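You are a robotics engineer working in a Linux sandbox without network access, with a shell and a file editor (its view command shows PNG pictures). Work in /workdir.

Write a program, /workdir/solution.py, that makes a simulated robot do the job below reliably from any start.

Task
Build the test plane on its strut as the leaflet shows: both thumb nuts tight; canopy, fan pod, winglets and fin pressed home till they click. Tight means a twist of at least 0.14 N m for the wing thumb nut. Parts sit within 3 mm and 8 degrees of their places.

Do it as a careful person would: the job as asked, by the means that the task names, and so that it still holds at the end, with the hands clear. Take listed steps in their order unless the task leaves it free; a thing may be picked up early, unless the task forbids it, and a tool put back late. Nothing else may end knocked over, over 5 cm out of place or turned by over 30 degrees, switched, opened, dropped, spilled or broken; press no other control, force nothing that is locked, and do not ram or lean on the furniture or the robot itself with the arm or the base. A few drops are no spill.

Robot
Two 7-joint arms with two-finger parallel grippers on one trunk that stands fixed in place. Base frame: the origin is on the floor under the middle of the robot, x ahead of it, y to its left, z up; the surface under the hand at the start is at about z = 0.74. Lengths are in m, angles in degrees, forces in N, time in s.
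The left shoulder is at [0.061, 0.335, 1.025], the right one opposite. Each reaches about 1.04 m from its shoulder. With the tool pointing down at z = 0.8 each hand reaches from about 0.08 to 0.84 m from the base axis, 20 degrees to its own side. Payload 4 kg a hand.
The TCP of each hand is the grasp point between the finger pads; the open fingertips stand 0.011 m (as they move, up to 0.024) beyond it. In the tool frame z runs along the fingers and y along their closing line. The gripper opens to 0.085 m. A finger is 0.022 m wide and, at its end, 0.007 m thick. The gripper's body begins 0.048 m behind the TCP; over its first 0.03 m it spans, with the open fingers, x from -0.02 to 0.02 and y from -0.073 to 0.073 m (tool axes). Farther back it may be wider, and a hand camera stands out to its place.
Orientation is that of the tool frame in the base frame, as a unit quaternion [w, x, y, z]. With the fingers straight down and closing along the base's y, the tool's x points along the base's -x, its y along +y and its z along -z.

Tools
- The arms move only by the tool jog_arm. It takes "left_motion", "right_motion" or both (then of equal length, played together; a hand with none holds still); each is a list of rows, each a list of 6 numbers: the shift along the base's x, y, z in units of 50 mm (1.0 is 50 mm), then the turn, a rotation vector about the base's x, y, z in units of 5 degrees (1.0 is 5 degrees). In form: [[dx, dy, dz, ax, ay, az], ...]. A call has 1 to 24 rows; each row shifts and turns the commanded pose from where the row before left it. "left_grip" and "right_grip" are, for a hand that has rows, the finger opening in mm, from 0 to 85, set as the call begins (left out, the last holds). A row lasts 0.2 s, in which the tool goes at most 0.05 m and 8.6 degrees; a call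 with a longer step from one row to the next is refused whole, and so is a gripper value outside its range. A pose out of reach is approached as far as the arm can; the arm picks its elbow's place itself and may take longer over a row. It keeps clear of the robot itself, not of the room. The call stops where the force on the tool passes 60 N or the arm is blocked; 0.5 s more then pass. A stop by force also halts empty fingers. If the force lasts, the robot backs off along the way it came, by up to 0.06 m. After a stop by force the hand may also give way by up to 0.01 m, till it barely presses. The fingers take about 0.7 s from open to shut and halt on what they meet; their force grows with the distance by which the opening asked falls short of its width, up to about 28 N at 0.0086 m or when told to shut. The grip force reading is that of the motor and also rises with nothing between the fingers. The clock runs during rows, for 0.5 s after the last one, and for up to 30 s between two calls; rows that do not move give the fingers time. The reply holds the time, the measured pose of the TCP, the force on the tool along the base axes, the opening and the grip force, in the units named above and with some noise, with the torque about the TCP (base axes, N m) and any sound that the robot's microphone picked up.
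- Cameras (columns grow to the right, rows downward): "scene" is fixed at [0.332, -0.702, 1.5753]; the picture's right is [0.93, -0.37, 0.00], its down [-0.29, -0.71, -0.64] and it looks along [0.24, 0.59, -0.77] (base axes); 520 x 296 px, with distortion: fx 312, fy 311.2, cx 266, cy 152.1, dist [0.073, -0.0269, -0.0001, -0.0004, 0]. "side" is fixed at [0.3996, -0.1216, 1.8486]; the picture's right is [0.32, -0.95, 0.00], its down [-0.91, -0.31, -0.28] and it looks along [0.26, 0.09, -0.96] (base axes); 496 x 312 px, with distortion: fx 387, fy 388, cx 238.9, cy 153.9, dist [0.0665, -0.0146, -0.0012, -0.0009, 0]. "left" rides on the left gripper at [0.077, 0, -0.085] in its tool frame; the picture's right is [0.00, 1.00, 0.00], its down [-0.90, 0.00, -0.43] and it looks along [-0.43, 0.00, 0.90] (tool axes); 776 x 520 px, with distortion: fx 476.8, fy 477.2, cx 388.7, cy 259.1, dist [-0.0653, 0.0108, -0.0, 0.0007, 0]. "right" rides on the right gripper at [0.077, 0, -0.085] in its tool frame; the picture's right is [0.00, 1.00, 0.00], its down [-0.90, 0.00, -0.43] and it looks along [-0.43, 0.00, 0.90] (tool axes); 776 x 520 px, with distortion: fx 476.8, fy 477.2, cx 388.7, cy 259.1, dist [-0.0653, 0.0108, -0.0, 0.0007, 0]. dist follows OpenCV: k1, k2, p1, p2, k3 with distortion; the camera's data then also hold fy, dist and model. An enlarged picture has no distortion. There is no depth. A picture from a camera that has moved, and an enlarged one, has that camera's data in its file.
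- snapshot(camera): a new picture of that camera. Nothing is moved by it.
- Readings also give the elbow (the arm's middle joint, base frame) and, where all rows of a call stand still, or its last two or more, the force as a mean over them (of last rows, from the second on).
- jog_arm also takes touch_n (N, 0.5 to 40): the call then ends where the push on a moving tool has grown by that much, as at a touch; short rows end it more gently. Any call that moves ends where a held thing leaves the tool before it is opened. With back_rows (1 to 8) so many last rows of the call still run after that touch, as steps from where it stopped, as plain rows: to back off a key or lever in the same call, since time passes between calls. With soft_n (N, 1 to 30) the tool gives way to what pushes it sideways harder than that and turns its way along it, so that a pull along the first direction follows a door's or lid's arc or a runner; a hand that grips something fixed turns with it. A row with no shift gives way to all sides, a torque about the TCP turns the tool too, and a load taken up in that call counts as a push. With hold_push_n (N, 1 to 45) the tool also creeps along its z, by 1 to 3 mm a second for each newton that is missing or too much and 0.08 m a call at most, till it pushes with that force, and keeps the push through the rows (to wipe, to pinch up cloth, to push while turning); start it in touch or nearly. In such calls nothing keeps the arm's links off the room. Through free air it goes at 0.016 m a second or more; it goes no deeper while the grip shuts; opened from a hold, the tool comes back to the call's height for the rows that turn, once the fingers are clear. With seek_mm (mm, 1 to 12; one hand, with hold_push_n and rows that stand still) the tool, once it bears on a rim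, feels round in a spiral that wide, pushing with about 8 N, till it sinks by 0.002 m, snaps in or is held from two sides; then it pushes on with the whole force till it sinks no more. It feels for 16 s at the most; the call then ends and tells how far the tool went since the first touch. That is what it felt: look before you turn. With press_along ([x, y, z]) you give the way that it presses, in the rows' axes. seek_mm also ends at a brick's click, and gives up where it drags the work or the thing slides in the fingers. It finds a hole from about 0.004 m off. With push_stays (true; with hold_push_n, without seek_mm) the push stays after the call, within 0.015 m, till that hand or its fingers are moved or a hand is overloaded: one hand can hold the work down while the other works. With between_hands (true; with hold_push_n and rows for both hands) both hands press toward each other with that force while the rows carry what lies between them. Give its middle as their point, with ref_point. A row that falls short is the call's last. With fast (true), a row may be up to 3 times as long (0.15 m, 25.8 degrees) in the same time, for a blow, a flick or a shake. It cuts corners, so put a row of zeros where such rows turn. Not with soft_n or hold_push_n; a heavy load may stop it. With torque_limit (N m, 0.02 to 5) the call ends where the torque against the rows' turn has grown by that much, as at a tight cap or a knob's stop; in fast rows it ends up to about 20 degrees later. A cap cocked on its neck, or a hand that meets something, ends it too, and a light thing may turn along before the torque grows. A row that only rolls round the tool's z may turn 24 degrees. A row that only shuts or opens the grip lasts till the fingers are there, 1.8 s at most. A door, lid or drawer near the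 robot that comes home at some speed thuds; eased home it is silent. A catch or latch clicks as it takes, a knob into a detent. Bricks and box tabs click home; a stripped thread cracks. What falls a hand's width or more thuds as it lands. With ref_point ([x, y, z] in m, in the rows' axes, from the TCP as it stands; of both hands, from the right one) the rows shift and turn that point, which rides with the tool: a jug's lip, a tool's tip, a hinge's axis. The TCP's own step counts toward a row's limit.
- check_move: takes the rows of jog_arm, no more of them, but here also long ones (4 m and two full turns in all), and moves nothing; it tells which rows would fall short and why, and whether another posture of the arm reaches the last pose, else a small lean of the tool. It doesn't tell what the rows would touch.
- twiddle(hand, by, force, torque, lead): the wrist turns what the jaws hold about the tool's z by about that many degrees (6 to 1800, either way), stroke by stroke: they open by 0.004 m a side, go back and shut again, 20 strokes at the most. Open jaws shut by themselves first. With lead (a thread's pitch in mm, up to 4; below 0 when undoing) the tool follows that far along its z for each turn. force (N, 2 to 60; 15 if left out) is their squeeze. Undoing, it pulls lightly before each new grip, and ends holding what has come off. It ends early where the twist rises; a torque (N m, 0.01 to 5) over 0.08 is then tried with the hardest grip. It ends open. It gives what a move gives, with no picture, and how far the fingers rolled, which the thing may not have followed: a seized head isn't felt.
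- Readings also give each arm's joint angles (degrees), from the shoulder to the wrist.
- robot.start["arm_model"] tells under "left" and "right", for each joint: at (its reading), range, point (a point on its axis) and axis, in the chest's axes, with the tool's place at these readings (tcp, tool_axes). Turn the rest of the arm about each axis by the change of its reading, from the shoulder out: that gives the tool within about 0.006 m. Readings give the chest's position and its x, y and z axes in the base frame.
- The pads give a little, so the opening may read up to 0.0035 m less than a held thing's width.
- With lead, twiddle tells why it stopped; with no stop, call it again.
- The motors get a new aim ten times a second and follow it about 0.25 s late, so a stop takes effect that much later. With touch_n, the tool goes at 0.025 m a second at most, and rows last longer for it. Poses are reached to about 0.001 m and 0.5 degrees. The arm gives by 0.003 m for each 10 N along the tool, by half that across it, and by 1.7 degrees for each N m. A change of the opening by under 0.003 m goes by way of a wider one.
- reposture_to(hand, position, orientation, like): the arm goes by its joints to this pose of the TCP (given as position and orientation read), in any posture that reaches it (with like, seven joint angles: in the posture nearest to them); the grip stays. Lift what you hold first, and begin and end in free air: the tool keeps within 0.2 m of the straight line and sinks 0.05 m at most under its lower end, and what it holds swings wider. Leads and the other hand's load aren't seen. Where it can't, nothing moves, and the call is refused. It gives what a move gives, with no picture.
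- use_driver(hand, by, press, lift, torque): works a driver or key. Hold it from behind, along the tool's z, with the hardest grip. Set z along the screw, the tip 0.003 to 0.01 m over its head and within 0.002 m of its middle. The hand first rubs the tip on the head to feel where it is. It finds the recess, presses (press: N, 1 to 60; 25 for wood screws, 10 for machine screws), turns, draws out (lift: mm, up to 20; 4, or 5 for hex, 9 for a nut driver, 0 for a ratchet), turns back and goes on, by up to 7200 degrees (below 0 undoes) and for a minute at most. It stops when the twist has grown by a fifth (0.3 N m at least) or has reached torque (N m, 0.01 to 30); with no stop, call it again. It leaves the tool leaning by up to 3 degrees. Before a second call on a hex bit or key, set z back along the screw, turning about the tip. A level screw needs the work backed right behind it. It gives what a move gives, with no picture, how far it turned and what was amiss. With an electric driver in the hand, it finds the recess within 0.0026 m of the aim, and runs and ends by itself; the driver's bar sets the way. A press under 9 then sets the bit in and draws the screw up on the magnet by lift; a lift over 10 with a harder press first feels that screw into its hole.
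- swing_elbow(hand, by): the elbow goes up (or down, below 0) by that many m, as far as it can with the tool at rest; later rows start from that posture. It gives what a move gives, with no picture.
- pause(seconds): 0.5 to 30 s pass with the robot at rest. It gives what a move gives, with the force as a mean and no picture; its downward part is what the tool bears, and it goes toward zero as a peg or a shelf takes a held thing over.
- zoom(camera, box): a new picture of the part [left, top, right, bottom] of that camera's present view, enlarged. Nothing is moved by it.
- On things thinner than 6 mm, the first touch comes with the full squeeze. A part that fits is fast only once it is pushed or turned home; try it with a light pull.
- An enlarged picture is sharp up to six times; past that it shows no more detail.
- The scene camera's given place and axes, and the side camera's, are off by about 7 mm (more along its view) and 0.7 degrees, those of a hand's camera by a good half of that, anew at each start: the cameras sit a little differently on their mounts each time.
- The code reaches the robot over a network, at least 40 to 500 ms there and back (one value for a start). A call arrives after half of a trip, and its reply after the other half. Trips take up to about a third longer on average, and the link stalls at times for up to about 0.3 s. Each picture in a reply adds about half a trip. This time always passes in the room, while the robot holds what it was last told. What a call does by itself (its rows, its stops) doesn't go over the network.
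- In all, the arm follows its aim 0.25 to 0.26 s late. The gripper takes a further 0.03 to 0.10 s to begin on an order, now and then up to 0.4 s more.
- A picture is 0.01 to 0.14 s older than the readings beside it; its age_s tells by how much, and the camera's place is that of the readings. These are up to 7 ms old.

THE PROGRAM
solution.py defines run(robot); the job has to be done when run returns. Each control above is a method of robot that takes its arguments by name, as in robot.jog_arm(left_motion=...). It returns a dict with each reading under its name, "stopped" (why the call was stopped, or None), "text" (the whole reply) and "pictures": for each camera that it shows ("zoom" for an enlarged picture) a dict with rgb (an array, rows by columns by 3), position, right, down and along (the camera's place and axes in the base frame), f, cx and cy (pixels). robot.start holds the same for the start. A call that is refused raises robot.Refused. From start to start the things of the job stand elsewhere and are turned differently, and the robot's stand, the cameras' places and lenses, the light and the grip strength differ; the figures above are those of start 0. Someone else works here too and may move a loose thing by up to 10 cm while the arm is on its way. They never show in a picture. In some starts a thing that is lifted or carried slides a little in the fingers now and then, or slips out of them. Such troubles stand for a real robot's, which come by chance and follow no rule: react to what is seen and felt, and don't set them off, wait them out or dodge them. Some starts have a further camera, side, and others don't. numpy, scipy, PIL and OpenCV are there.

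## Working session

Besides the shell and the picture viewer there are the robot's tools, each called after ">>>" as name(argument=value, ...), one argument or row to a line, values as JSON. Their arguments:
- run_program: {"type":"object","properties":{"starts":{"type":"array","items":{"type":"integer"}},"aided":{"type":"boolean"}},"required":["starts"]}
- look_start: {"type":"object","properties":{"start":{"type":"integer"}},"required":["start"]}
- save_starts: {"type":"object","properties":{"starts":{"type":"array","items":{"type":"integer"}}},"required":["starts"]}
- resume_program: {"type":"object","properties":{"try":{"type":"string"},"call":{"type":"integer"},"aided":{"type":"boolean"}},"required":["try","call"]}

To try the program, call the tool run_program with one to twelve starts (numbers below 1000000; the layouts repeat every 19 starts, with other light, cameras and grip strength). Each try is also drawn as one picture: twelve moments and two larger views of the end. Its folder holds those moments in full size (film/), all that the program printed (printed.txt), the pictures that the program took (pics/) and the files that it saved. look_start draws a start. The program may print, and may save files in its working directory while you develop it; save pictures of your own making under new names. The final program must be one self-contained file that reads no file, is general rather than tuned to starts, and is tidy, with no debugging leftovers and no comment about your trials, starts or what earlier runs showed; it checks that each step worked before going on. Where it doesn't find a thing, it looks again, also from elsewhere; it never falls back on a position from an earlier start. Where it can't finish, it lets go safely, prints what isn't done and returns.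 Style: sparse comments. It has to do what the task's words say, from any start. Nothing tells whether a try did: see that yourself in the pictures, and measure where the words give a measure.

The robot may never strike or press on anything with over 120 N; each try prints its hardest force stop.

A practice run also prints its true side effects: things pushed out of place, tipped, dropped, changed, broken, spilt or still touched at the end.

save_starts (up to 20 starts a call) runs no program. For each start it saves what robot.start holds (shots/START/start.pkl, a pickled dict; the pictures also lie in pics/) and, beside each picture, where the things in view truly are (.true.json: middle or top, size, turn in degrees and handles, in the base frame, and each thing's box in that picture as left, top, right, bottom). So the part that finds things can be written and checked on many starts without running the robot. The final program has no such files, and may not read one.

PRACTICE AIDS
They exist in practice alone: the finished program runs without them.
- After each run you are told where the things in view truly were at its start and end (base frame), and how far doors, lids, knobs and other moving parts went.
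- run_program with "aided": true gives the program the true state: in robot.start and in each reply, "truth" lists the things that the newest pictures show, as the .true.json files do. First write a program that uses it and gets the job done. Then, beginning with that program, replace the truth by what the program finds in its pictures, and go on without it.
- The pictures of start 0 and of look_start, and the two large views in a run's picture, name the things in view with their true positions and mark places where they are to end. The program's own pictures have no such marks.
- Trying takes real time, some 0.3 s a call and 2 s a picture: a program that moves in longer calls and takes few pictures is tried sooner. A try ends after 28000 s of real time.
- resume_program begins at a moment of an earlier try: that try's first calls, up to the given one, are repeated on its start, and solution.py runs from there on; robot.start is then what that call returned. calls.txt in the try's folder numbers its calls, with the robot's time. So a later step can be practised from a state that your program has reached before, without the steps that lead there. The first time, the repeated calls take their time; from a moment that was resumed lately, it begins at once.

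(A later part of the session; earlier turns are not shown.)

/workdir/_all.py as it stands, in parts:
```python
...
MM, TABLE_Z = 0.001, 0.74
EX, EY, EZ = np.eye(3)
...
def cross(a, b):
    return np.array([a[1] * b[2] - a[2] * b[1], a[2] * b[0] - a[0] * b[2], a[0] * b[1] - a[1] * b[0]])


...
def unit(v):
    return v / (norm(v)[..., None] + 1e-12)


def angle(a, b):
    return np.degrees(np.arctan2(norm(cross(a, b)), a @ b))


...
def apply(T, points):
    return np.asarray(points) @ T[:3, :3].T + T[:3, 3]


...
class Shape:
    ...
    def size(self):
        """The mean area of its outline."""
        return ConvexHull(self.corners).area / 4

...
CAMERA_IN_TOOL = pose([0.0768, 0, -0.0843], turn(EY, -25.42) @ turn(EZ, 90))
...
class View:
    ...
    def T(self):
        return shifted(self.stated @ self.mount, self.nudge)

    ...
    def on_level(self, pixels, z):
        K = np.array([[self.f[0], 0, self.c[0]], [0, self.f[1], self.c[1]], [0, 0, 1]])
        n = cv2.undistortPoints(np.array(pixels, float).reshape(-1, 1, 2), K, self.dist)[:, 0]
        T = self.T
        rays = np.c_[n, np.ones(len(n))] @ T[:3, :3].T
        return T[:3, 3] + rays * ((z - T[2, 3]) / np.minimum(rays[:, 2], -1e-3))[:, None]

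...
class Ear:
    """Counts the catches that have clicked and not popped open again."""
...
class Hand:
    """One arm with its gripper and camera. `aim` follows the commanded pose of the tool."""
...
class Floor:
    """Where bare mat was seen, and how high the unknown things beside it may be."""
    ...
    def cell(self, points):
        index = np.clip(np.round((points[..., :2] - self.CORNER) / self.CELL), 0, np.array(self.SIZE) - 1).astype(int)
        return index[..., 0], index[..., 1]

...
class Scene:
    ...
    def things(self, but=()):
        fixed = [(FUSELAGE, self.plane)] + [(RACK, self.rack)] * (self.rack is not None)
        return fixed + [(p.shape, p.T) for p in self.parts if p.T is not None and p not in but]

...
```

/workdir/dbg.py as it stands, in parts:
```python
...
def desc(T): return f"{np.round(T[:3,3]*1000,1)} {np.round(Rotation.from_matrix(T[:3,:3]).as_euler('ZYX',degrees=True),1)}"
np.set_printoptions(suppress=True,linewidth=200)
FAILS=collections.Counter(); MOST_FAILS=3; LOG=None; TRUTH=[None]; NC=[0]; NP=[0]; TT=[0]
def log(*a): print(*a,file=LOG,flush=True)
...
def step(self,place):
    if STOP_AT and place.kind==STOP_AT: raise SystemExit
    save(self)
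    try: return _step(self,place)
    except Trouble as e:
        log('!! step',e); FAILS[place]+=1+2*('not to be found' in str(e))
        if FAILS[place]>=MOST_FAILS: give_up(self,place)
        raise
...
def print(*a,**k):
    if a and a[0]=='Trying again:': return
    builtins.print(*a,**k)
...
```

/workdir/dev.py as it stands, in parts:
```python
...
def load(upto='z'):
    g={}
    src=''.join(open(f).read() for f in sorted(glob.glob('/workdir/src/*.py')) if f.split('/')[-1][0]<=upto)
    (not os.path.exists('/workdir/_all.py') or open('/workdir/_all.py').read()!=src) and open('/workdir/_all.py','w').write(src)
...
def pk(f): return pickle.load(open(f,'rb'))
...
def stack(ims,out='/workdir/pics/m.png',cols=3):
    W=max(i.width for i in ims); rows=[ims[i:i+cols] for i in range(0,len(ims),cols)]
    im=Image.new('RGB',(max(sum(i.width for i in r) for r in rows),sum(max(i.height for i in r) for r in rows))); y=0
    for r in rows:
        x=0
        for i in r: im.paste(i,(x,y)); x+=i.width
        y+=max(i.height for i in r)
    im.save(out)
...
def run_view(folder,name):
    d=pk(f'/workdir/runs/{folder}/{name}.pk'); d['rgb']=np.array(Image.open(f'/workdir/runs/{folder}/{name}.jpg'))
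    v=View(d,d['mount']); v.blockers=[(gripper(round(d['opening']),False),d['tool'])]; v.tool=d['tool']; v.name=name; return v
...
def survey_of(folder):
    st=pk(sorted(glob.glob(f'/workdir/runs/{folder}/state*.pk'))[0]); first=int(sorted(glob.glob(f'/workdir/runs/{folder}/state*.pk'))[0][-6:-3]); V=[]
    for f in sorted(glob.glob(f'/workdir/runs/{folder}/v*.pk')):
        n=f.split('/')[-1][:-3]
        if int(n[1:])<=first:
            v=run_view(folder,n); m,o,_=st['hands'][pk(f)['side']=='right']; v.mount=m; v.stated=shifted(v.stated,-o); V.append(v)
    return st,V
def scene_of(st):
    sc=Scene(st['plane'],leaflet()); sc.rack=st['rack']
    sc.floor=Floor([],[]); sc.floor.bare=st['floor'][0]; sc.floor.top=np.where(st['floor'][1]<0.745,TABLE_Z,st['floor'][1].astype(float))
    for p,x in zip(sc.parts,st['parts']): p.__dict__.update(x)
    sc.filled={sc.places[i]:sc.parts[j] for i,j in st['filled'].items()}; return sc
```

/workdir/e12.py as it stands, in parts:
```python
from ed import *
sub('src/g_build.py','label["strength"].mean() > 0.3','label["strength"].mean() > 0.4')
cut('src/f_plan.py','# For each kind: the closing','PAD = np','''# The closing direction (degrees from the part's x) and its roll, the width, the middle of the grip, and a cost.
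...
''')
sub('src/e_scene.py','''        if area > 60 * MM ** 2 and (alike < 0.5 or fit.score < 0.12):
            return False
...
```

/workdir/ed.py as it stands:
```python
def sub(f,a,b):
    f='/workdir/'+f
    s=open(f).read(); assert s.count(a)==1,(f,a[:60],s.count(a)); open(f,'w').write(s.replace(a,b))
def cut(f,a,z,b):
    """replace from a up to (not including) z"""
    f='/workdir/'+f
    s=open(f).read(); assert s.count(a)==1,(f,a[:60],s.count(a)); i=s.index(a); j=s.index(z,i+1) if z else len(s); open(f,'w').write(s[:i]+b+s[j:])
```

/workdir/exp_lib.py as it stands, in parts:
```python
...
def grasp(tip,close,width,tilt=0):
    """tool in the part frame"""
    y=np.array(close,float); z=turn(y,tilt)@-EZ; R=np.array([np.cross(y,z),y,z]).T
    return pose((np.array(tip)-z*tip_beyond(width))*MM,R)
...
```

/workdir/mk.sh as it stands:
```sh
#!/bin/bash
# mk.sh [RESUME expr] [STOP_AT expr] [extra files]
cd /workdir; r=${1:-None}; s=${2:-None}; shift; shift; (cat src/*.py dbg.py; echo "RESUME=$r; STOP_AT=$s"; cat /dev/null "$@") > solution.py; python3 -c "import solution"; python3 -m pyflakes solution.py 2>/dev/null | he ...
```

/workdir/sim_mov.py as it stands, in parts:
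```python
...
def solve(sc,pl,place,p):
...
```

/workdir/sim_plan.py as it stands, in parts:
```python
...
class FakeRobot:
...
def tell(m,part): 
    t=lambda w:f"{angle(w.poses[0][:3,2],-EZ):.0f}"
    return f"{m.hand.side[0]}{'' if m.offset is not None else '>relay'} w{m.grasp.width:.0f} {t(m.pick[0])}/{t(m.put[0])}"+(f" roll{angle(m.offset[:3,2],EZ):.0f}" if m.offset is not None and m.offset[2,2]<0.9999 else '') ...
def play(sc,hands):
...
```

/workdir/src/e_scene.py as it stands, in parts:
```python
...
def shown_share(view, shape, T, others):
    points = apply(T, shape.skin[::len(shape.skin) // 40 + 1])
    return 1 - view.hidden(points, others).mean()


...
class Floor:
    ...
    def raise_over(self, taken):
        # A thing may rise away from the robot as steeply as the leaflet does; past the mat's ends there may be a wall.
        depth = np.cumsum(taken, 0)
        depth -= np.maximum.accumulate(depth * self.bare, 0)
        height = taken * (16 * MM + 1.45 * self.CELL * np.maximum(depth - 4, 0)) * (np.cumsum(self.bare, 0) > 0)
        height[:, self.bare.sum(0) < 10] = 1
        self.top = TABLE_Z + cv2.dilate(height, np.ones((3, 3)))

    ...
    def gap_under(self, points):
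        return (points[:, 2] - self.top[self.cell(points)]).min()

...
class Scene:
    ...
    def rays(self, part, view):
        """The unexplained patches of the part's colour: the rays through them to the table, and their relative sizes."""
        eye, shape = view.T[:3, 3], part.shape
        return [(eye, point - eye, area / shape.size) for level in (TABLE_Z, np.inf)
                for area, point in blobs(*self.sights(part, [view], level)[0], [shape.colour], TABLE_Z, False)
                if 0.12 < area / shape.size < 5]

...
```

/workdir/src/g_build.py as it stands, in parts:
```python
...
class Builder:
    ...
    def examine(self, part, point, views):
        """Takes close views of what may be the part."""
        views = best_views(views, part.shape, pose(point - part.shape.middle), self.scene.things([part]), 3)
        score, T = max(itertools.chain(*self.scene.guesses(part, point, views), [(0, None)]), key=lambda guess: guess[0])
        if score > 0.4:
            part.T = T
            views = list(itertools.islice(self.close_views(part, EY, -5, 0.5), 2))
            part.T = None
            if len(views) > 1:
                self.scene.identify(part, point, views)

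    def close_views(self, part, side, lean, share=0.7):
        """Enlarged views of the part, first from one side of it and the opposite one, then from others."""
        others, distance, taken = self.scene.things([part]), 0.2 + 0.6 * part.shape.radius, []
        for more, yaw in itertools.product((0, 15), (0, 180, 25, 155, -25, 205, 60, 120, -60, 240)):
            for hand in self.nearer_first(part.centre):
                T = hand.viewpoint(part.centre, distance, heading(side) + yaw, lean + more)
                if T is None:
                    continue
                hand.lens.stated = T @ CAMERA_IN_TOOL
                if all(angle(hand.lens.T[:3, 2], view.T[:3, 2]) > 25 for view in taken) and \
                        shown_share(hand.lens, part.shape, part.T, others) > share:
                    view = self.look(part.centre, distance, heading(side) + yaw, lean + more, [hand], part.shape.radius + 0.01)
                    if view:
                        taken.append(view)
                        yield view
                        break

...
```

View /workdir/pics/m.png

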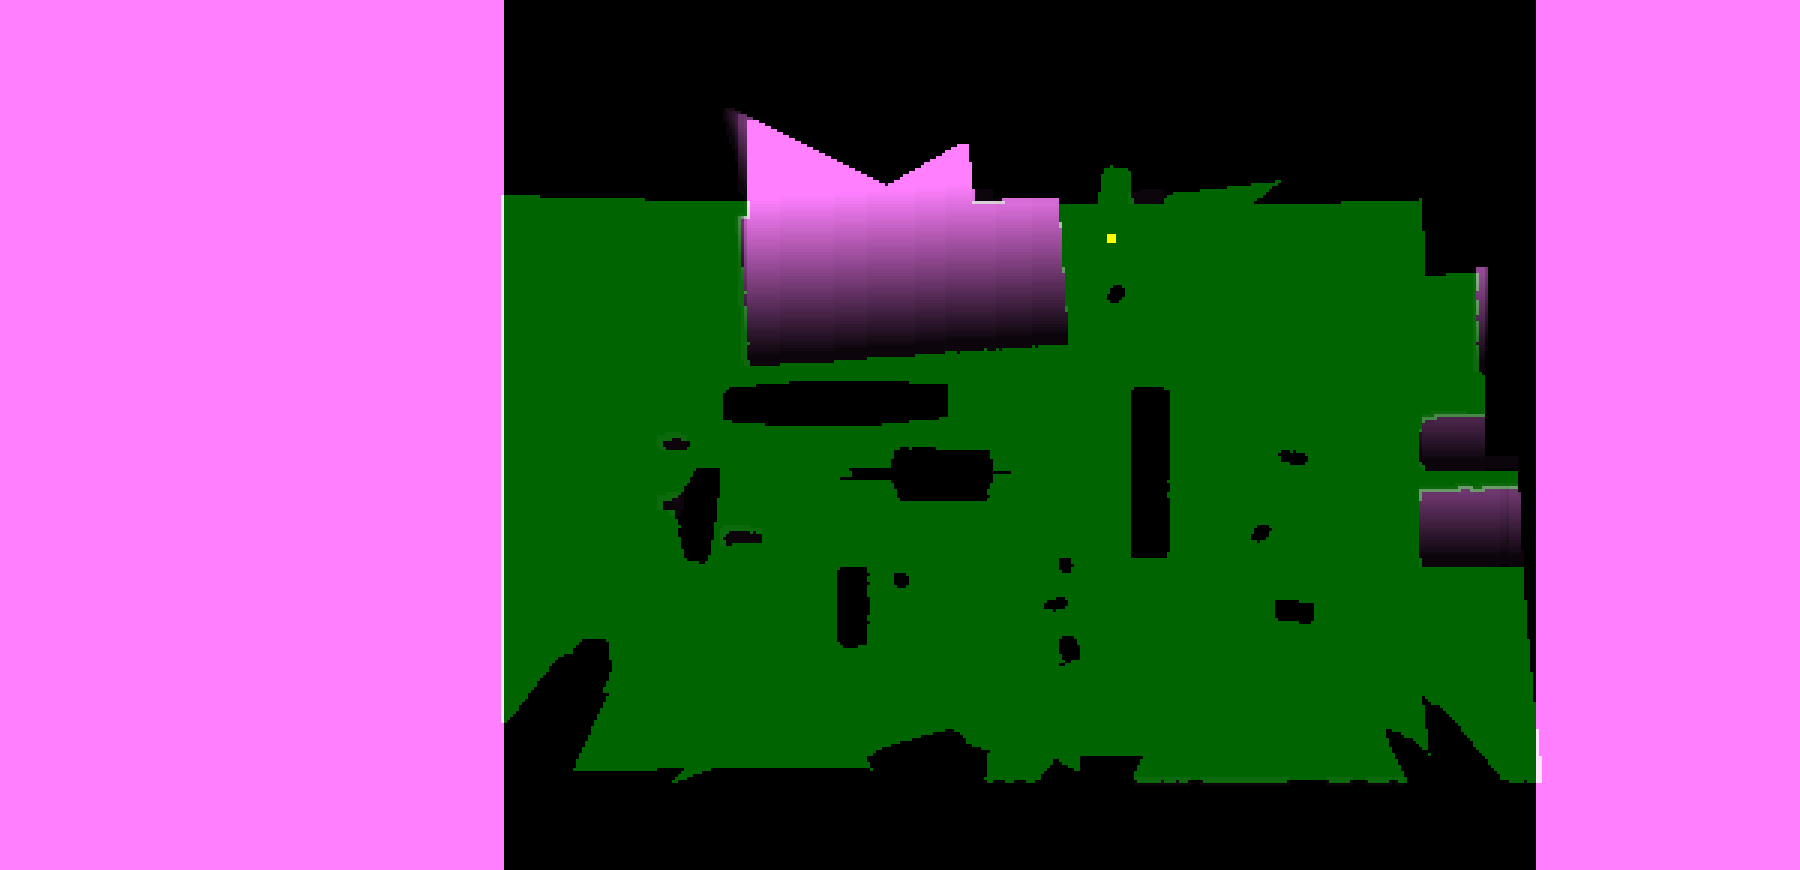

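```bash
cd /workdir && cat > t1.py <<'E'
from dev import *
def plane(n,a,b):
    v=run_view('036_start65',n); P=v.on_level([a,b],TABLE_Z); e=v.T[:3,3]; print(n,np.round(P*1000),np.round(e*1000)); return unit(cross(P[0]-e,P[1]-e)),e
k=776/620
n1,_=plane('v053',(221*k,229*k),(61*k,0))
n2,_=plane('v064',(286*k,115*k),(619*k,159*k))
n3,_=plane('v074',((1575-1240)*k,(703-416)*k),((1400-1240)*k,415*k))
for a,b in((n1,n2),(n2,n3),(n1,n3)):
    d=unit(cross(a,b)); print(d,np.degrees(np.arcsin(abs(d[2]))))
E
python3 t1.py; python3 - <<'E'
import json,glob
for f in glob.glob('/workdir/shots/8/pics/*side.true.json')+glob.glob('/workdir/shots/8/pics/*scene.true.json'):
    for t in json.load(open(f))['things']: print({k:v for k,v in t.items() if k!='box'})
    break
E
```

```text
v053 [[ 795. -123.  740.]
 [ 974.    0.  740.]] [ 844. -198. 1035.]
v064 [[ 798. -126.  740.]
 [1134. -184.  740.]] [ 745.  -81. 1002.]
v074 [[ 795. -118.  740.]
 [1013.  124.  740.]] [ 772. -332.  999.]
[-0.50832003 -0.03168733 -0.86058507] 59.3823380431491
[0.55758947 0.01898569 0.82989971] 56.08843735431279
[0.6333826  0.15529331 0.75809661] 49.29668568856756
{'name': 'nose weight', 'centre': [0.861, -0.191, 0.751], 'size': [0.014, 0.022, 0.022], 'yaw': 38.0, 'tilt': 0, 'foot_top_z': [0.74, 0.762]}
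{'name': 'flight battery', 'centre': [0.444, -0.424, 0.755], 'size': [0.044, 0.023, 0.03], 'yaw': 86.0, 'tilt': 0, 'foot_top_z': [0.74, 0.77]}
{'name': 'receiver', 'centre': [0.546, -0.383, 0.755], 'size': [0.014, 0.024, 0.03], 'yaw': 44.0, 'tilt': 0, 'foot_top_z': [0.74, 0.77]}
{'name': 'tail servo', 'centre': [0.453, -0.109, 0.755], 'size': [0.032, 0.012, 0.03], 'yaw': -81.0, 'tilt': 0, 'foot_top_z': [0.74, 0.77]}
{'name': 'tail servo', 'centre': [0.646, -0.42, 0.755], 'size': [0.032, 0.012, 0.03], 'yaw': 66.0, 'tilt': 0, 'foot_top_z': [0.74, 0.77]}
{'name': 'main wing', 'centre': [0.718, 0.181, 0.76], 'size': [0.058, 0.294, 0.023], 'yaw': 1.0, 'tilt': 3, 'foot_top_z': [0.74, 0.78]}
{'name': 'tailplane', 'centre': [0.573, 0.364, 0.75], 'size': [0.04, 0.124, 0.005], 'yaw': -98.0, 'tilt': 23, 'foot_top_z': [0.74, 0.76]}
{'name': 'aerial', 'centre': [0.715, -0.235, 0.776], 'size': [0.01, 0.01, 0.056], 'yaw': -90.0, 'tilt': 0, 'foot_top_z': [0.748, 0.804]}
{'name': 'canopy', 'centre': [0.451, 0.16, 0.752], 'size': [0.101, 0.039, 0.024], 'yaw': 180.0, 'tilt': 0, 'foot_top_z': [0.74, 0.763]}
{'name': 'fan pod', 'centre': [0.398, -0.126, 0.763], 'size': [0.04, 0.03, 0.046], 'yaw': -107.0, 'tilt': 0, 'foot_top_z': [0.74, 0.786]}
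{'name': 'tail fin', 'centre': [0.585, -0.237, 0.779], 'size': [0.044, 0.004, 0.069], 'yaw': -90.0, 'tilt': 0, 'foot_top_z': [0.745, 0.814]}
{'name': 'wing thumb nut', 'centre': [0.505, -0.122, 0.746], 'size': [0.02, 0.02, 0.012], 'yaw': 107.0, 'tilt': 0, 'foot_top_z': [0.74, 0.752]}
{'name': 'wing thumb nut', 'centre': [0.485, 0.096, 0.746], 'size': [0.02, 0.02, 0.012], 'yaw': 96.0, 'tilt': 0, 'foot_top_z': [0.74, 0.752]}
{'name': 'winglet', 'centre': [0.63, -0.238, 0.77], 'size': [0.037, 0.004, 0.039], 'yaw': -90.0, 'tilt': 0, 'foot_top_z': [0.751, 0.79]}
{'name': 'winglet', 'centre': [0.673, -0.238, 0.77], 'size': [0.037, 0.004, 0.039], 'yaw': -90.0, 'tilt': 0, 'foot_top_z': [0.751, 0.79]}
{'name': 'sensor board', 'centre': [0.55, -0.665, 0.761], 'size': [0.144, 0.098, 0.015], 'yaw': -90.0, 'tilt': 0, 'foot_top_z': [0.754, 0.769]}
```

```bash
cd /workdir && cat > t1.py <<'E'
from dev import *
def plane(n,a,b):
    v=run_view('036_start65',n); k=v.size[0]/620; P=v.on_level(np.array([a,b])*k,TABLE_Z); e=v.T[:3,3];  return unit(cross(P[0]-e,P[1]-e)),e
n1,e1=plane('v053',(221,229),(61,0))
n2,e2=plane('v056',(0,239),(619,385))
n3,e3=plane('v064',(286,115),(619,159))
for (a,ea),(b,eb) in(((n1,e1),(n2,e2)),((n1,e1),(n3,e3))):
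    d=unit(cross(a,b)); print(d,np.degrees(np.arcsin(abs(d[2]))))
    for z in (0.74,0.86): print(np.round(1000*np.linalg.solve([a,b,EZ],[a@ea,b@eb,z])))
E
python3 t1.py; cat allplan.sh; cat sim_plan.py | head -50
```

```text
[-0.50414209 -0.02786686 -0.86317101] 59.67451012624978
[ 792. -125.  740.]
[ 862. -121.  860.]
[-0.50832003 -0.03168733 -0.86058507] 59.3823380431491
[ 792. -125.  740.]
[ 863. -121.  860.]
python3 -c "import dev"
timeout 560 python3 sim_plan.py 0,1,2,3,4,5,6,7,8 > /tmp/a.txt 2>&1 &
timeout 560 python3 sim_plan.py 9,10,11,12,13,14,15,16,17,18 > /tmp/b.txt 2>&1; wait; cat /tmp/a.txt /tmp/b.txt
from dev import *
class FakeRobot:
    def __init__(s,start): s.start=start
def fake_floor(F):
    fl=Floor([],[]); P=apply(inv(F),fl.points)/MM; x,y=P[...,0],P[...,1]
    mat=(np.abs(y)<405)&(x<580)&(x>-900)
    taken=~mat|((np.abs(x)<205)&(y<-200))
    for cx,cy,a,b in((268,87,24,7),(268,-87,24,7),(359,41,17,5),(359,-41,17,5)): taken|=(np.abs(x-cx)<a)&(np.abs(y-cy)<b)
    taken|=(x<-645)&(np.abs(y)<120)
    fl.bare=~taken&(fl.points[...,0]>0.3); fl.raise_over(taken); return fl
def world(s):
    parts,F=true_things(s); st=pk(f'shots/{s}/start.pkl'); robot=FakeRobot(st)
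    hands=[Hand(robot,side,st,Ear()) for side in('left','right')]
    sc=Scene(F,leaflet()); sc.floor=fake_floor(F); sc.rack=F@pose([-0.276,0.04,-0.08])
    for p,(_,slot) in zip(sc.parts[-4:],RACK_SLOTS): p.T=sc.rack@slot; p.depth=RACK_DEPTH
    if s==5: parts.append(('thumb nut',pose([0.718,0.188,0.74]),0))
    for n,T,tl in parts:
        p=[p for p in sc.parts if p.kind==n and p.T is None]
        if not p: continue
        if tl>0:
            T=turned(T,turn(T[:3,1],tl*{(2,'tailplane'):-1}.get((s,n),1)),apply(T,p[0].shape.middle)); T=shifted(T,EZ*max(0,0.74-apply(T,p[0].shape.corners)[:,2].min()))
        else: T=shifted(T,EZ*((0.74 if T[2,3]<0.748 else 0.754)-T[2,3]))
        p[0].T=T
    return sc,hands
def tell(m,part): 
    t=lambda w:f"{angle(w.poses[0][:3,2],-EZ):.0f}"
    return f"{m.hand.side[0]}{'' if m.offset is not None else '>relay'} w{m.grasp.width:.0f} {t(m.pick[0])}/{t(m.put[0])}"+(f" roll{angle(m.offset[:3,2],EZ):.0f}" if m.offset is not None and m.offset[2,2]<0.9999 else '')+f" c{m.cost:.1f}"+('*' if len(m.pick[1].poses)>2 else '')
def play(sc,hands):
    pl=Planner(sc,hands); out=[]
    for place in sc.places:
        for k in range(6):
            c=pl.choose(place)
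            if not c: out.append(place.kind.upper()+' FAIL'); break
            p,m=c
            if m.cost>1.5 or m.offset is None: out.append(p.kind+' '+tell(m,p)+('' if m.grasp.square else ' skew'))
            p.T=m.landing
            if m.offset is not None: break
        if not c or m.offset is None: p=[p for p in sc.parts if p.kind==place.kind and not p.mounted][0]
        p.T=sc.seat(place); p.mounted=True; sc.filled[place]=p
    return ' | '.join(out)
if __name__=='__main__':
  for s in map(int,sys.argv[1].split(',')) if len(sys.argv)>1 else range(19):
    t0=time.time(); out=play(*world(s)); print(s,f'{time.time()-t0:.0f}s',out,flush=True)
```

```bash
cd /workdir && python3 - <<'E'
from ed import *
sub('src/e_scene.py',"height = taken * (16 * MM + 1.45 * self.CELL * np.maximum(depth - 4, 0)) * (np.cumsum(self.bare, 0) > 0)",
"height = taken * np.maximum(16 * MM, np.sqrt(3) * self.CELL * (depth - 1.5)) * (np.cumsum(self.bare, 0) > 0)")
sub('src/g_build.py',"""                hand.lens.stated = T @ CAMERA_IN_TOOL
                if all(angle(hand.lens.T[:3, 2], view.T[:3, 2]) > 25 for view in taken) and \\
                        shown_share(hand.lens, part.shape, part.T, others) > share:
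""","""                lens = hand.lens
                lens.stated = T @ CAMERA_IN_TOOL
                open_ = self.scene.floor.gap_under(np.linspace(part.centre, lens.T[:3, 3], 30)[8:]) > 0.012
                if open_ and all(angle(lens.T[:3, 2], view.T[:3, 2]) > 25 for view in taken) and \\
                        shown_share(lens, part.shape, part.T, others) > share:
""")
sub('src/g_build.py',"""            views = list(itertools.islice(self.close_views(part, EY, -5, 0.5), 2))
""","""            views = (view for view in itertools.islice(self.close_views(part, EY, -5, 0.5), 4) if self.scene.rays(part, view))
            views = list(itertools.islice(views, 2))
""")
E
sed -i 's/MOST_FAILS=3/MOST_FAILS=6/; s/FAILS\[place\]+=1+2\*/FAILS[place]+=1+3*/' dbg.py; bash allplan.sh
```

```text
0 10s servo r>relay w12 30/30 c1.2 | fan pod r>relay w50 0/0 c1.3 skew | tailplane r w40 15/15 c1.6 | winglet r w22 27/27 c1.8
1 10s receiver r>relay w23 0/0 c1.5 skew | tailplane l w40 20/20 c1.7 | fan pod r>relay w30 0/0 c0.0 | thumb nut r>relay w20 15/15 c0.5 | winglet r w22 27/27 c1.8
2 8s canopy l>relay w38 14/14 c1.9 skew | tailplane l>relay w35 33/33 c2.7 skew | thumb nut l>relay w20 15/15 c0.5
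3 7s thumb nut l>relay w20 0/0 c0.0 | winglet r w4 35/35 c1.6
4 9s receiver r w24 35/35 c1.9 | servo r>relay w32 10/10 c1.5 | tailplane l>relay w40 0/0 c0.6 | thumb nut r>relay w20 0/0 c0.0 | fan pod r>relay w30 0/0 c0.1
5 5s nose weight r>relay w22 10/10 c1.0* | battery r>relay w44 10/10 c0.8 | receiver r>relay w14 5/5 c0.6 | winglet r w22 30/30 c2.0
6 4s tailplane l>relay w40 0/0 c0.6 | winglet r w22 27/27 c1.8
7 14s servo r>relay w12 40/40 c1.9* | tailplane l>relay w40 10/10 c0.3 | thumb nut r>relay w20 0/0 c0.0 | winglet r w22 25/25 c1.8
8 4s nose weight r>relay w24 30/30 c2.3 skew | tailplane l>relay w44 13/13 c2.2 skew | winglet l w4 30/30 c1.7
9 5s nose weight r>relay w22 0/0 c0.2
10 13s winglet l w4 30/30 c1.7
11 6s fan pod r>relay w30 10/10 c0.3 | winglet l w4 30/30 c1.7
12 3s battery r w23 30/30 c1.5 | winglet r w22 30/30 c2.0
13 9s thumb nut r>relay w20 0/0 c0.0
14 7s battery r>relay w44 15/15 c2.2* | receiver r>relay w14 0/0 c0.4 | winglet r w4 35/35 c1.6
15 7s servo r>relay w32 15/15 c1.7 | thumb nut r>relay w20 0/0 c0.4 | winglet r w22 27/27 c1.8 | fan pod r>relay w41 15/15 c0.8
16 14s servo r>relay w11 14/14 c4.3 skew | fan pod r>relay w35 10/10 c1.3 skew | winglet r w22 27/27 c1.8
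17 3s winglet r w22 27/27 c1.8
18 7s thumb nut l>relay w20 0/0 c0.0 | winglet l w4 30/30 c1.7
```

```bash
cd /workdir && cat > real_plan.py <<'E'
from sim_plan import *
for folder in sys.argv[1:]:
    st,V=survey_of(folder); sc=scene_of(st); s=int(folder.split('start')[1])%19
    sc.floor=Floor(V,sc.things()); start=pk(f'shots/{s}/start.pkl'); robot=FakeRobot(start)
    hands=[Hand(robot,side,start,Ear()) for side in('left','right')]
    print(folder,s,[p.kind for p in sc.parts if p.T is None],end=' ')
    try: print(play(sc,hands),flush=True)
    except Exception as e: print('EXC',e)
E
(python3 real_plan.py 036_start65 036_start59 036_start62 036_start64 036_start66 036_start67 034_start52 > /tmp/a.txt &  python3 real_plan.py 034_start53 034_start55 035_start57 035_start58 035_start61 035_start63 > /tmp/b.txt; wait; cat /tmp/a.txt /tmp/b.txt)
```

```text
036_start65 8 [] tailplane l>relay w37 16/16 c3.3 skew | winglet l w4 30/30 c1.7
036_start59 2 [] canopy l>relay w38 14/14 c1.9 skew | tailplane l>relay w41 25/25 c2.8 skew | thumb nut l>relay w20 15/15 c0.8
036_start62 5 [] nose weight r>relay w22 10/10 c1.1* | battery r>relay w44 10/10 c0.8 | receiver r>relay w14 5/5 c0.7 | tailplane l>relay w36 2/2 c1.1 skew | winglet r w22 30/30 c2.0
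036_start64 7 [] servo r>relay w12 40/40 c1.9* | servo r>relay w17 0/0 c1.9 skew | tailplane l>relay w40 6/5 c0.2 | thumb nut r>relay w20 0/0 c0.0 | winglet r w22 25/25 c1.8
036_start66 9 [] nose weight r>relay w22 0/0 c0.2
036_start67 10 [] TAILPLANE FAIL | winglet l w4 30/30 c1.6
034_start52 14 [] battery r>relay w44 15/15 c1.8* | receiver r>relay w14 0/0 c0.4 | wing l w18 41/40 c1.9 | winglet r w4 35/35 c1.6
034_start53 15 [] servo r>relay w32 15/15 c1.7 | thumb nut r>relay w20 0/0 c0.1 | winglet r w22 27/27 c1.8 | fan pod r>relay w41 15/15 c0.9
034_start55 17 [] servo r w12 30/30 c1.7 | winglet r w22 27/27 c1.8
035_start57 0 [] EXC 'NoneType' object has no attribute 'width'
035_start58 1 [] receiver r>relay w23 0/0 c1.6 skew | fan pod r>relay w30 0/0 c0.0 | thumb nut r>relay w20 15/15 c0.5 | winglet r w22 27/27 c1.8
035_start61 4 [] receiver r w24 35/35 c1.9 | servo r>relay w32 10/10 c1.6 | tailplane l>relay w40 0/0 c1.1 | thumb nut r>relay w20 0/0 c0.0 | fan pod r>relay w30 0/0 c0.0
035_start63 6 [] tailplane l>relay w40 0/0 c0.6 | winglet r w22 27/27 c1.8
```

```bash
cd /workdir && python3 - <<'E'
from ed import *
cut('src/e_scene.py',"        # A thing may rise away from","        height[:, self.bare.sum","""        # A wide thing may rise away from the robot as steeply as the leaflet does; past the mat's ends there may be a wall.
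        depth = np.cumsum(taken, 0)
        depth -= np.maximum.accumulate(depth * self.bare, 0)
        wide = cv2.morphologyEx(taken.astype(np.uint8), cv2.MORPH_OPEN, np.ones((7, 7)))
        height = np.maximum(taken * 18 * MM, wide * np.sqrt(3) * self.CELL * (depth - 1.5)) * (np.cumsum(self.bare, 0) > 0)
""")
sub('sim_plan.py',"def tell(m,part): \n","def tell(m,part): \n    if not m.grasp: return 'DRAG'\n")
sub('sim_plan.py',"('' if m.grasp.square else ' skew')","('' if not m.grasp or m.grasp.square else ' skew')")
E
python3 -c "import dev"; (python3 real_plan.py 036_start65 036_start59 036_start62 036_start64 036_start66 036_start67 034_start52 > /tmp/a.txt &  python3 real_plan.py 034_start53 034_start55 035_start57 035_start58 035_start61 035_start63 > /tmp/b.txt; wait; cat /tmp/a.txt /tmp/b.txt); grep MOVE runs/035_start57/log.txt | cut -c1-150
```

```text
036_start65 8 [] tailplane l>relay w37 16/16 c3.3 skew | winglet l w4 30/30 c1.7
036_start59 2 [] canopy l>relay w38 14/14 c1.9 skew | tailplane l>relay w41 25/25 c2.8 skew | thumb nut l>relay w20 15/15 c0.8
036_start62 5 [] nose weight r>relay w22 10/10 c1.1* | battery r>relay w44 10/10 c0.8 | receiver r>relay w14 5/5 c0.7 | tailplane l>relay w36 2/2 c1.1 skew | winglet r w22 30/30 c2.0
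036_start64 7 [] servo r>relay w12 40/40 c1.9* | servo r>relay w17 0/0 c1.9 skew | tailplane l>relay w40 16/15 c0.5 | thumb nut r>relay w20 0/0 c0.0 | winglet r w22 25/25 c1.8
036_start66 9 [] nose weight r>relay w22 0/0 c0.2
036_start67 10 [] TAILPLANE FAIL | winglet l w4 30/30 c1.6
034_start52 14 [] battery r>relay w44 15/15 c1.8* | receiver r>relay w14 0/0 c0.4 | winglet r w4 35/35 c1.6
034_start53 15 [] servo r>relay w32 15/15 c1.7 | thumb nut r>relay w20 0/0 c0.1 | winglet r w22 27/27 c1.8 | fan pod r>relay w41 15/15 c0.9
034_start55 17 [] servo r w12 30/30 c1.7 | winglet r w22 27/27 c1.8
035_start57 0 [] servo r>relay w12 30/30 c1.1 | TAILPLANE FAIL | winglet r w22 27/27 c1.8 | fan pod DRAG | fan pod DRAG | fan pod r>relay w30 15/15 c0.5
035_start58 1 [] receiver r>relay w23 0/0 c1.6 skew | fan pod r>relay w30 0/0 c0.0 | thumb nut r>relay w20 15/15 c0.5 | winglet r w22 27/27 c1.8
035_start61 4 [] receiver r w24 35/35 c1.9 | servo r>relay w32 10/10 c1.6 | tailplane l>relay w40 0/0 c1.1 | thumb nut r>relay w20 0/0 c0.0 | fan pod r>relay w30 0/0 c0.0
035_start63 6 [] tailplane l>relay w40 0/0 c0.6 | winglet r w22 27/27 c1.8
== MOVE nose weight right mount w14 sqTrue tilt 15/15 cost 1.0 from [ 582.2 -483.7  740.1] [25.1 -0.  -0. ] to [675.  117.4 815.5] [-89.9  -0.    0. ]
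== MOVE battery right mount w23 sqTrue tilt 10/10 cost 0.8 from [ 765.6 -432.   740.2] [27.5 -0.   0. ] to [675.   83.1 810.3] [90.1  0.  -0. ]
== MOVE battery right mount w23 sqTrue tilt 10/10 cost 0.8 from [ 718.5 -408.6  740.1] [-142.9    0.     0. ] to [675.   83.1 810.3] [90.1  0.  -0. ]
== MOVE receiver right mount w24 sqTrue tilt 15/15 cost 1.0 from [ 858.6 -317.7  740. ] [17.9  0.  -0. ] to [675.   48.8 810.3] [90.1  0.  -0. ]
== MOVE servo right mount w12 sqTrue tilt 0/0 cost 0.2 from [ 529.1 -204.7  740.3] [72.2  0.  -0. ] to [675.1 -66.3 805. ] [90.1  0.  -0. ]
== MOVE servo right relay w12 sqTrue tilt 30/30 cost 1.1 from [ 728.2 -216.9  740.3] [-97.2   0.    0. ] to [460. -80. 740.] [0. 0. 0.]
== MOVE servo right mount w12 sqTrue tilt 0/0 cost 0.2 from [459.9 -81.4 740. ] [ 0.3  0.  -0. ] to [ 675.2 -102.4  805. ] [90.1  0.  -0. ]
== MOVE canopy right mount w38 sqTrue tilt 25/25 cost 1.2 from [795.1  68.8 739.7] [57.6  0.   0. ] to [675.   83.1 820. ] [90.1  0.  -0. ]
== MOVE fan pod right relay w50 sqFalse tilt 0/0 cost 1.3 from [ 726.6 -135.4  740. ] [-134.   -0.    0.] to [440.5 -60.3 740. ] [150.  -0.   0.]
== MOVE tailplane right mount w40 sqTrue tilt 15/15 cost 1.6 from [559.3 302.1 740.8] [113.8   0.    0. ] to [ 675.3 -190.7  820. ] [90.1  0.  -0. ]
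== MOVE wing left mount w18 sqTrue tilt 0/0 cost 0.5 from [518.6 141.9 740.4] [79.9  0.  -0. ] to [675.1  -6.2 820. ] [90.1  0.  -0. ]
== MOVE thumb nut right mount w20 sqTrue tilt 0/0 cost 0.0 from [ 566.3 -365.7  740. ] [ 0. -0. -0.] to [637.1  -6.2 834.1] [90.1  0.  -0. ]
== MOVE thumb nut left mount w20 sqTrue tilt 15/15 cost 0.7 from [588.5  38.6 739.9] [0. 0. 0.] to [713.1  -6.2 834.1] [90.1  0.  -0. ]
== MOVE winglet right mount w22 sqTrue tilt 27/27 cost 1.8 from [ 680.  -285.5  751.5] [90. -0. -0.] to [816.8 -10.4 824.8] [90.3  0.2  0. ]
== MOVE winglet right mount w4 sqTrue tilt 0/0 cost 0.0 from [ 723.5 -285.4  751.5] [90. -0. -0.] to [534.4 -11.8 825. ] [90.3  0.2  0. ]
== MOVE fan pod right mount w30 sqTrue tilt 0/0 cost 0.0 from [438.7 -60.7 740. ] [149.1   0.   -0. ] to [675.6  -9.1 832.7] [90.3  0.2  0. ]
== MOVE aerial right mount w10 sqTrue tilt 0/0 cost 0.4 from [ 765.5 -285.4  748.5] [90. -0. -0.] to [ 675.2 -127.5  810.4] [90.1  0.  -0. ]
== MOVE fin right mount w4 sqTrue tilt 0/0 cost 0.0 from [ 635.5 -285.5  745.3] [90. -0. -0.] to [ 675.4 -190.6  813.5] [89.8  0.2 -0.2]
```

```bash
cd /workdir && cat > t1.py <<'E'
from sim_plan import *
ims=[]
for folder in ['036_start67','035_start57']:
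    st,V=survey_of(folder); s=int(folder.split('start')[1])%19; start=pk(f'shots/{s}/start.pkl'); robot=FakeRobot(start)
    for new in (0,1):
        sc=scene_of(st)
        if new: sc.floor=Floor(V,sc.things())
        hands=[Hand(robot,side,start,Ear()) for side in('left','right')]
        p=sc.parts[1]; print(desc(p.T)); f=sc.floor
        im=np.clip((f.top-TABLE_Z)*4000,0,255).astype(np.uint8); im=np.dstack([im,f.bare*100+im//2,im]).astype(np.uint8)
        i,j=f.cell(apply(p.T,p.shape.sample)); im[i,j]=(255,255,0); i,j=f.cell(p.centre)
        ims.append(Image.fromarray(im[i-40:i+40,j-40:j+40][::-1,::-1]).resize((480,480),Image.NEAREST))
        print(play(sc,hands))
stack(ims,cols=4)
E
python3 t1.py
```

```text
[509.17 408.57 741.45] ypr [113.25 -16.61  -1.11]
TAILPLANE FAIL | winglet l w4 30/30 c1.6
[509.17 408.57 741.45] ypr [113.25 -16.61  -1.11]
TAILPLANE FAIL | winglet l w4 30/30 c1.6
[558.6  303.23 739.72] ypr [114.17  -6.33   0.28]
servo r>relay w12 30/30 c1.1 | TAILPLANE FAIL | winglet r w22 27/27 c1.8 | fan pod DRAG | fan pod DRAG | fan pod r>relay w30 15/15 c0.5
[558.6  303.23 739.72] ypr [114.17  -6.33   0.28]
servo r>relay w12 30/30 c1.1 | TAILPLANE FAIL | winglet r w22 27/27 c1.8 | fan pod DRAG | fan pod DRAG | fan pod r>relay w30 15/15 c0.5
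```

View /workdir/pics/m.png

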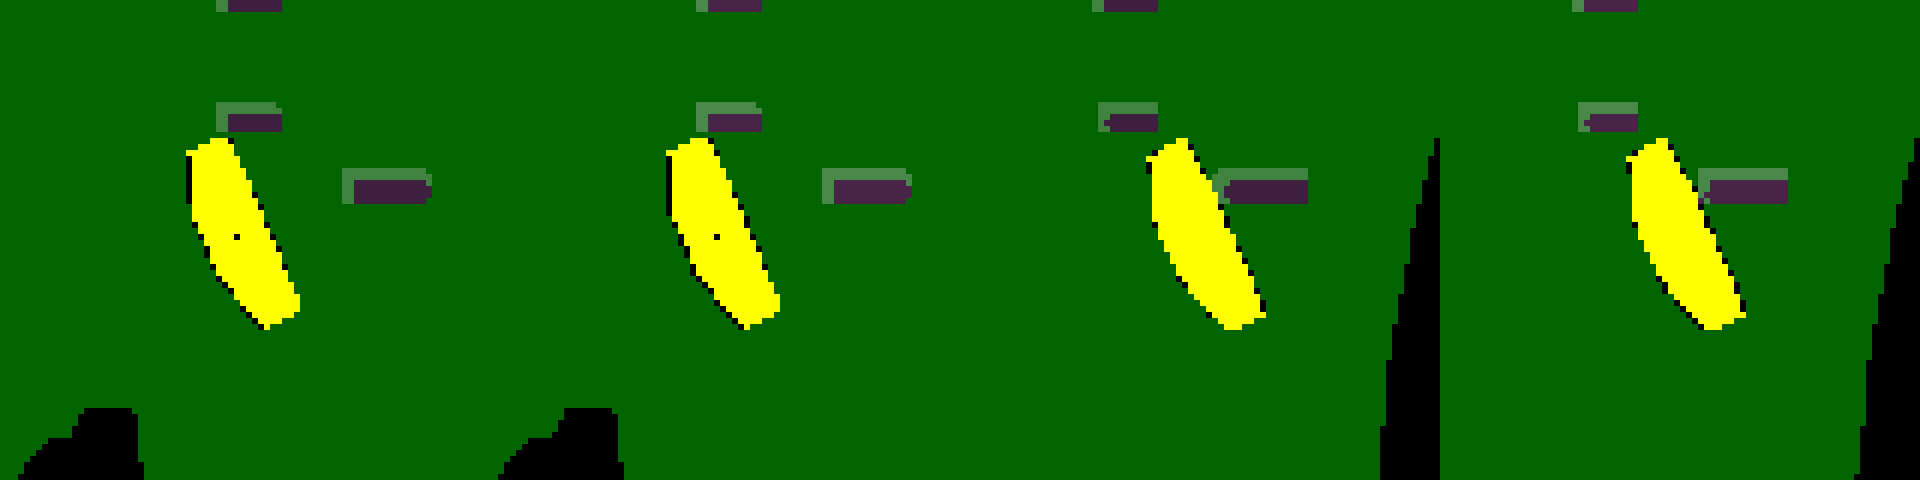

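```bash
cd /workdir && ./mk.sh None None
```

```text
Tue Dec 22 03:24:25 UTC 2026
```

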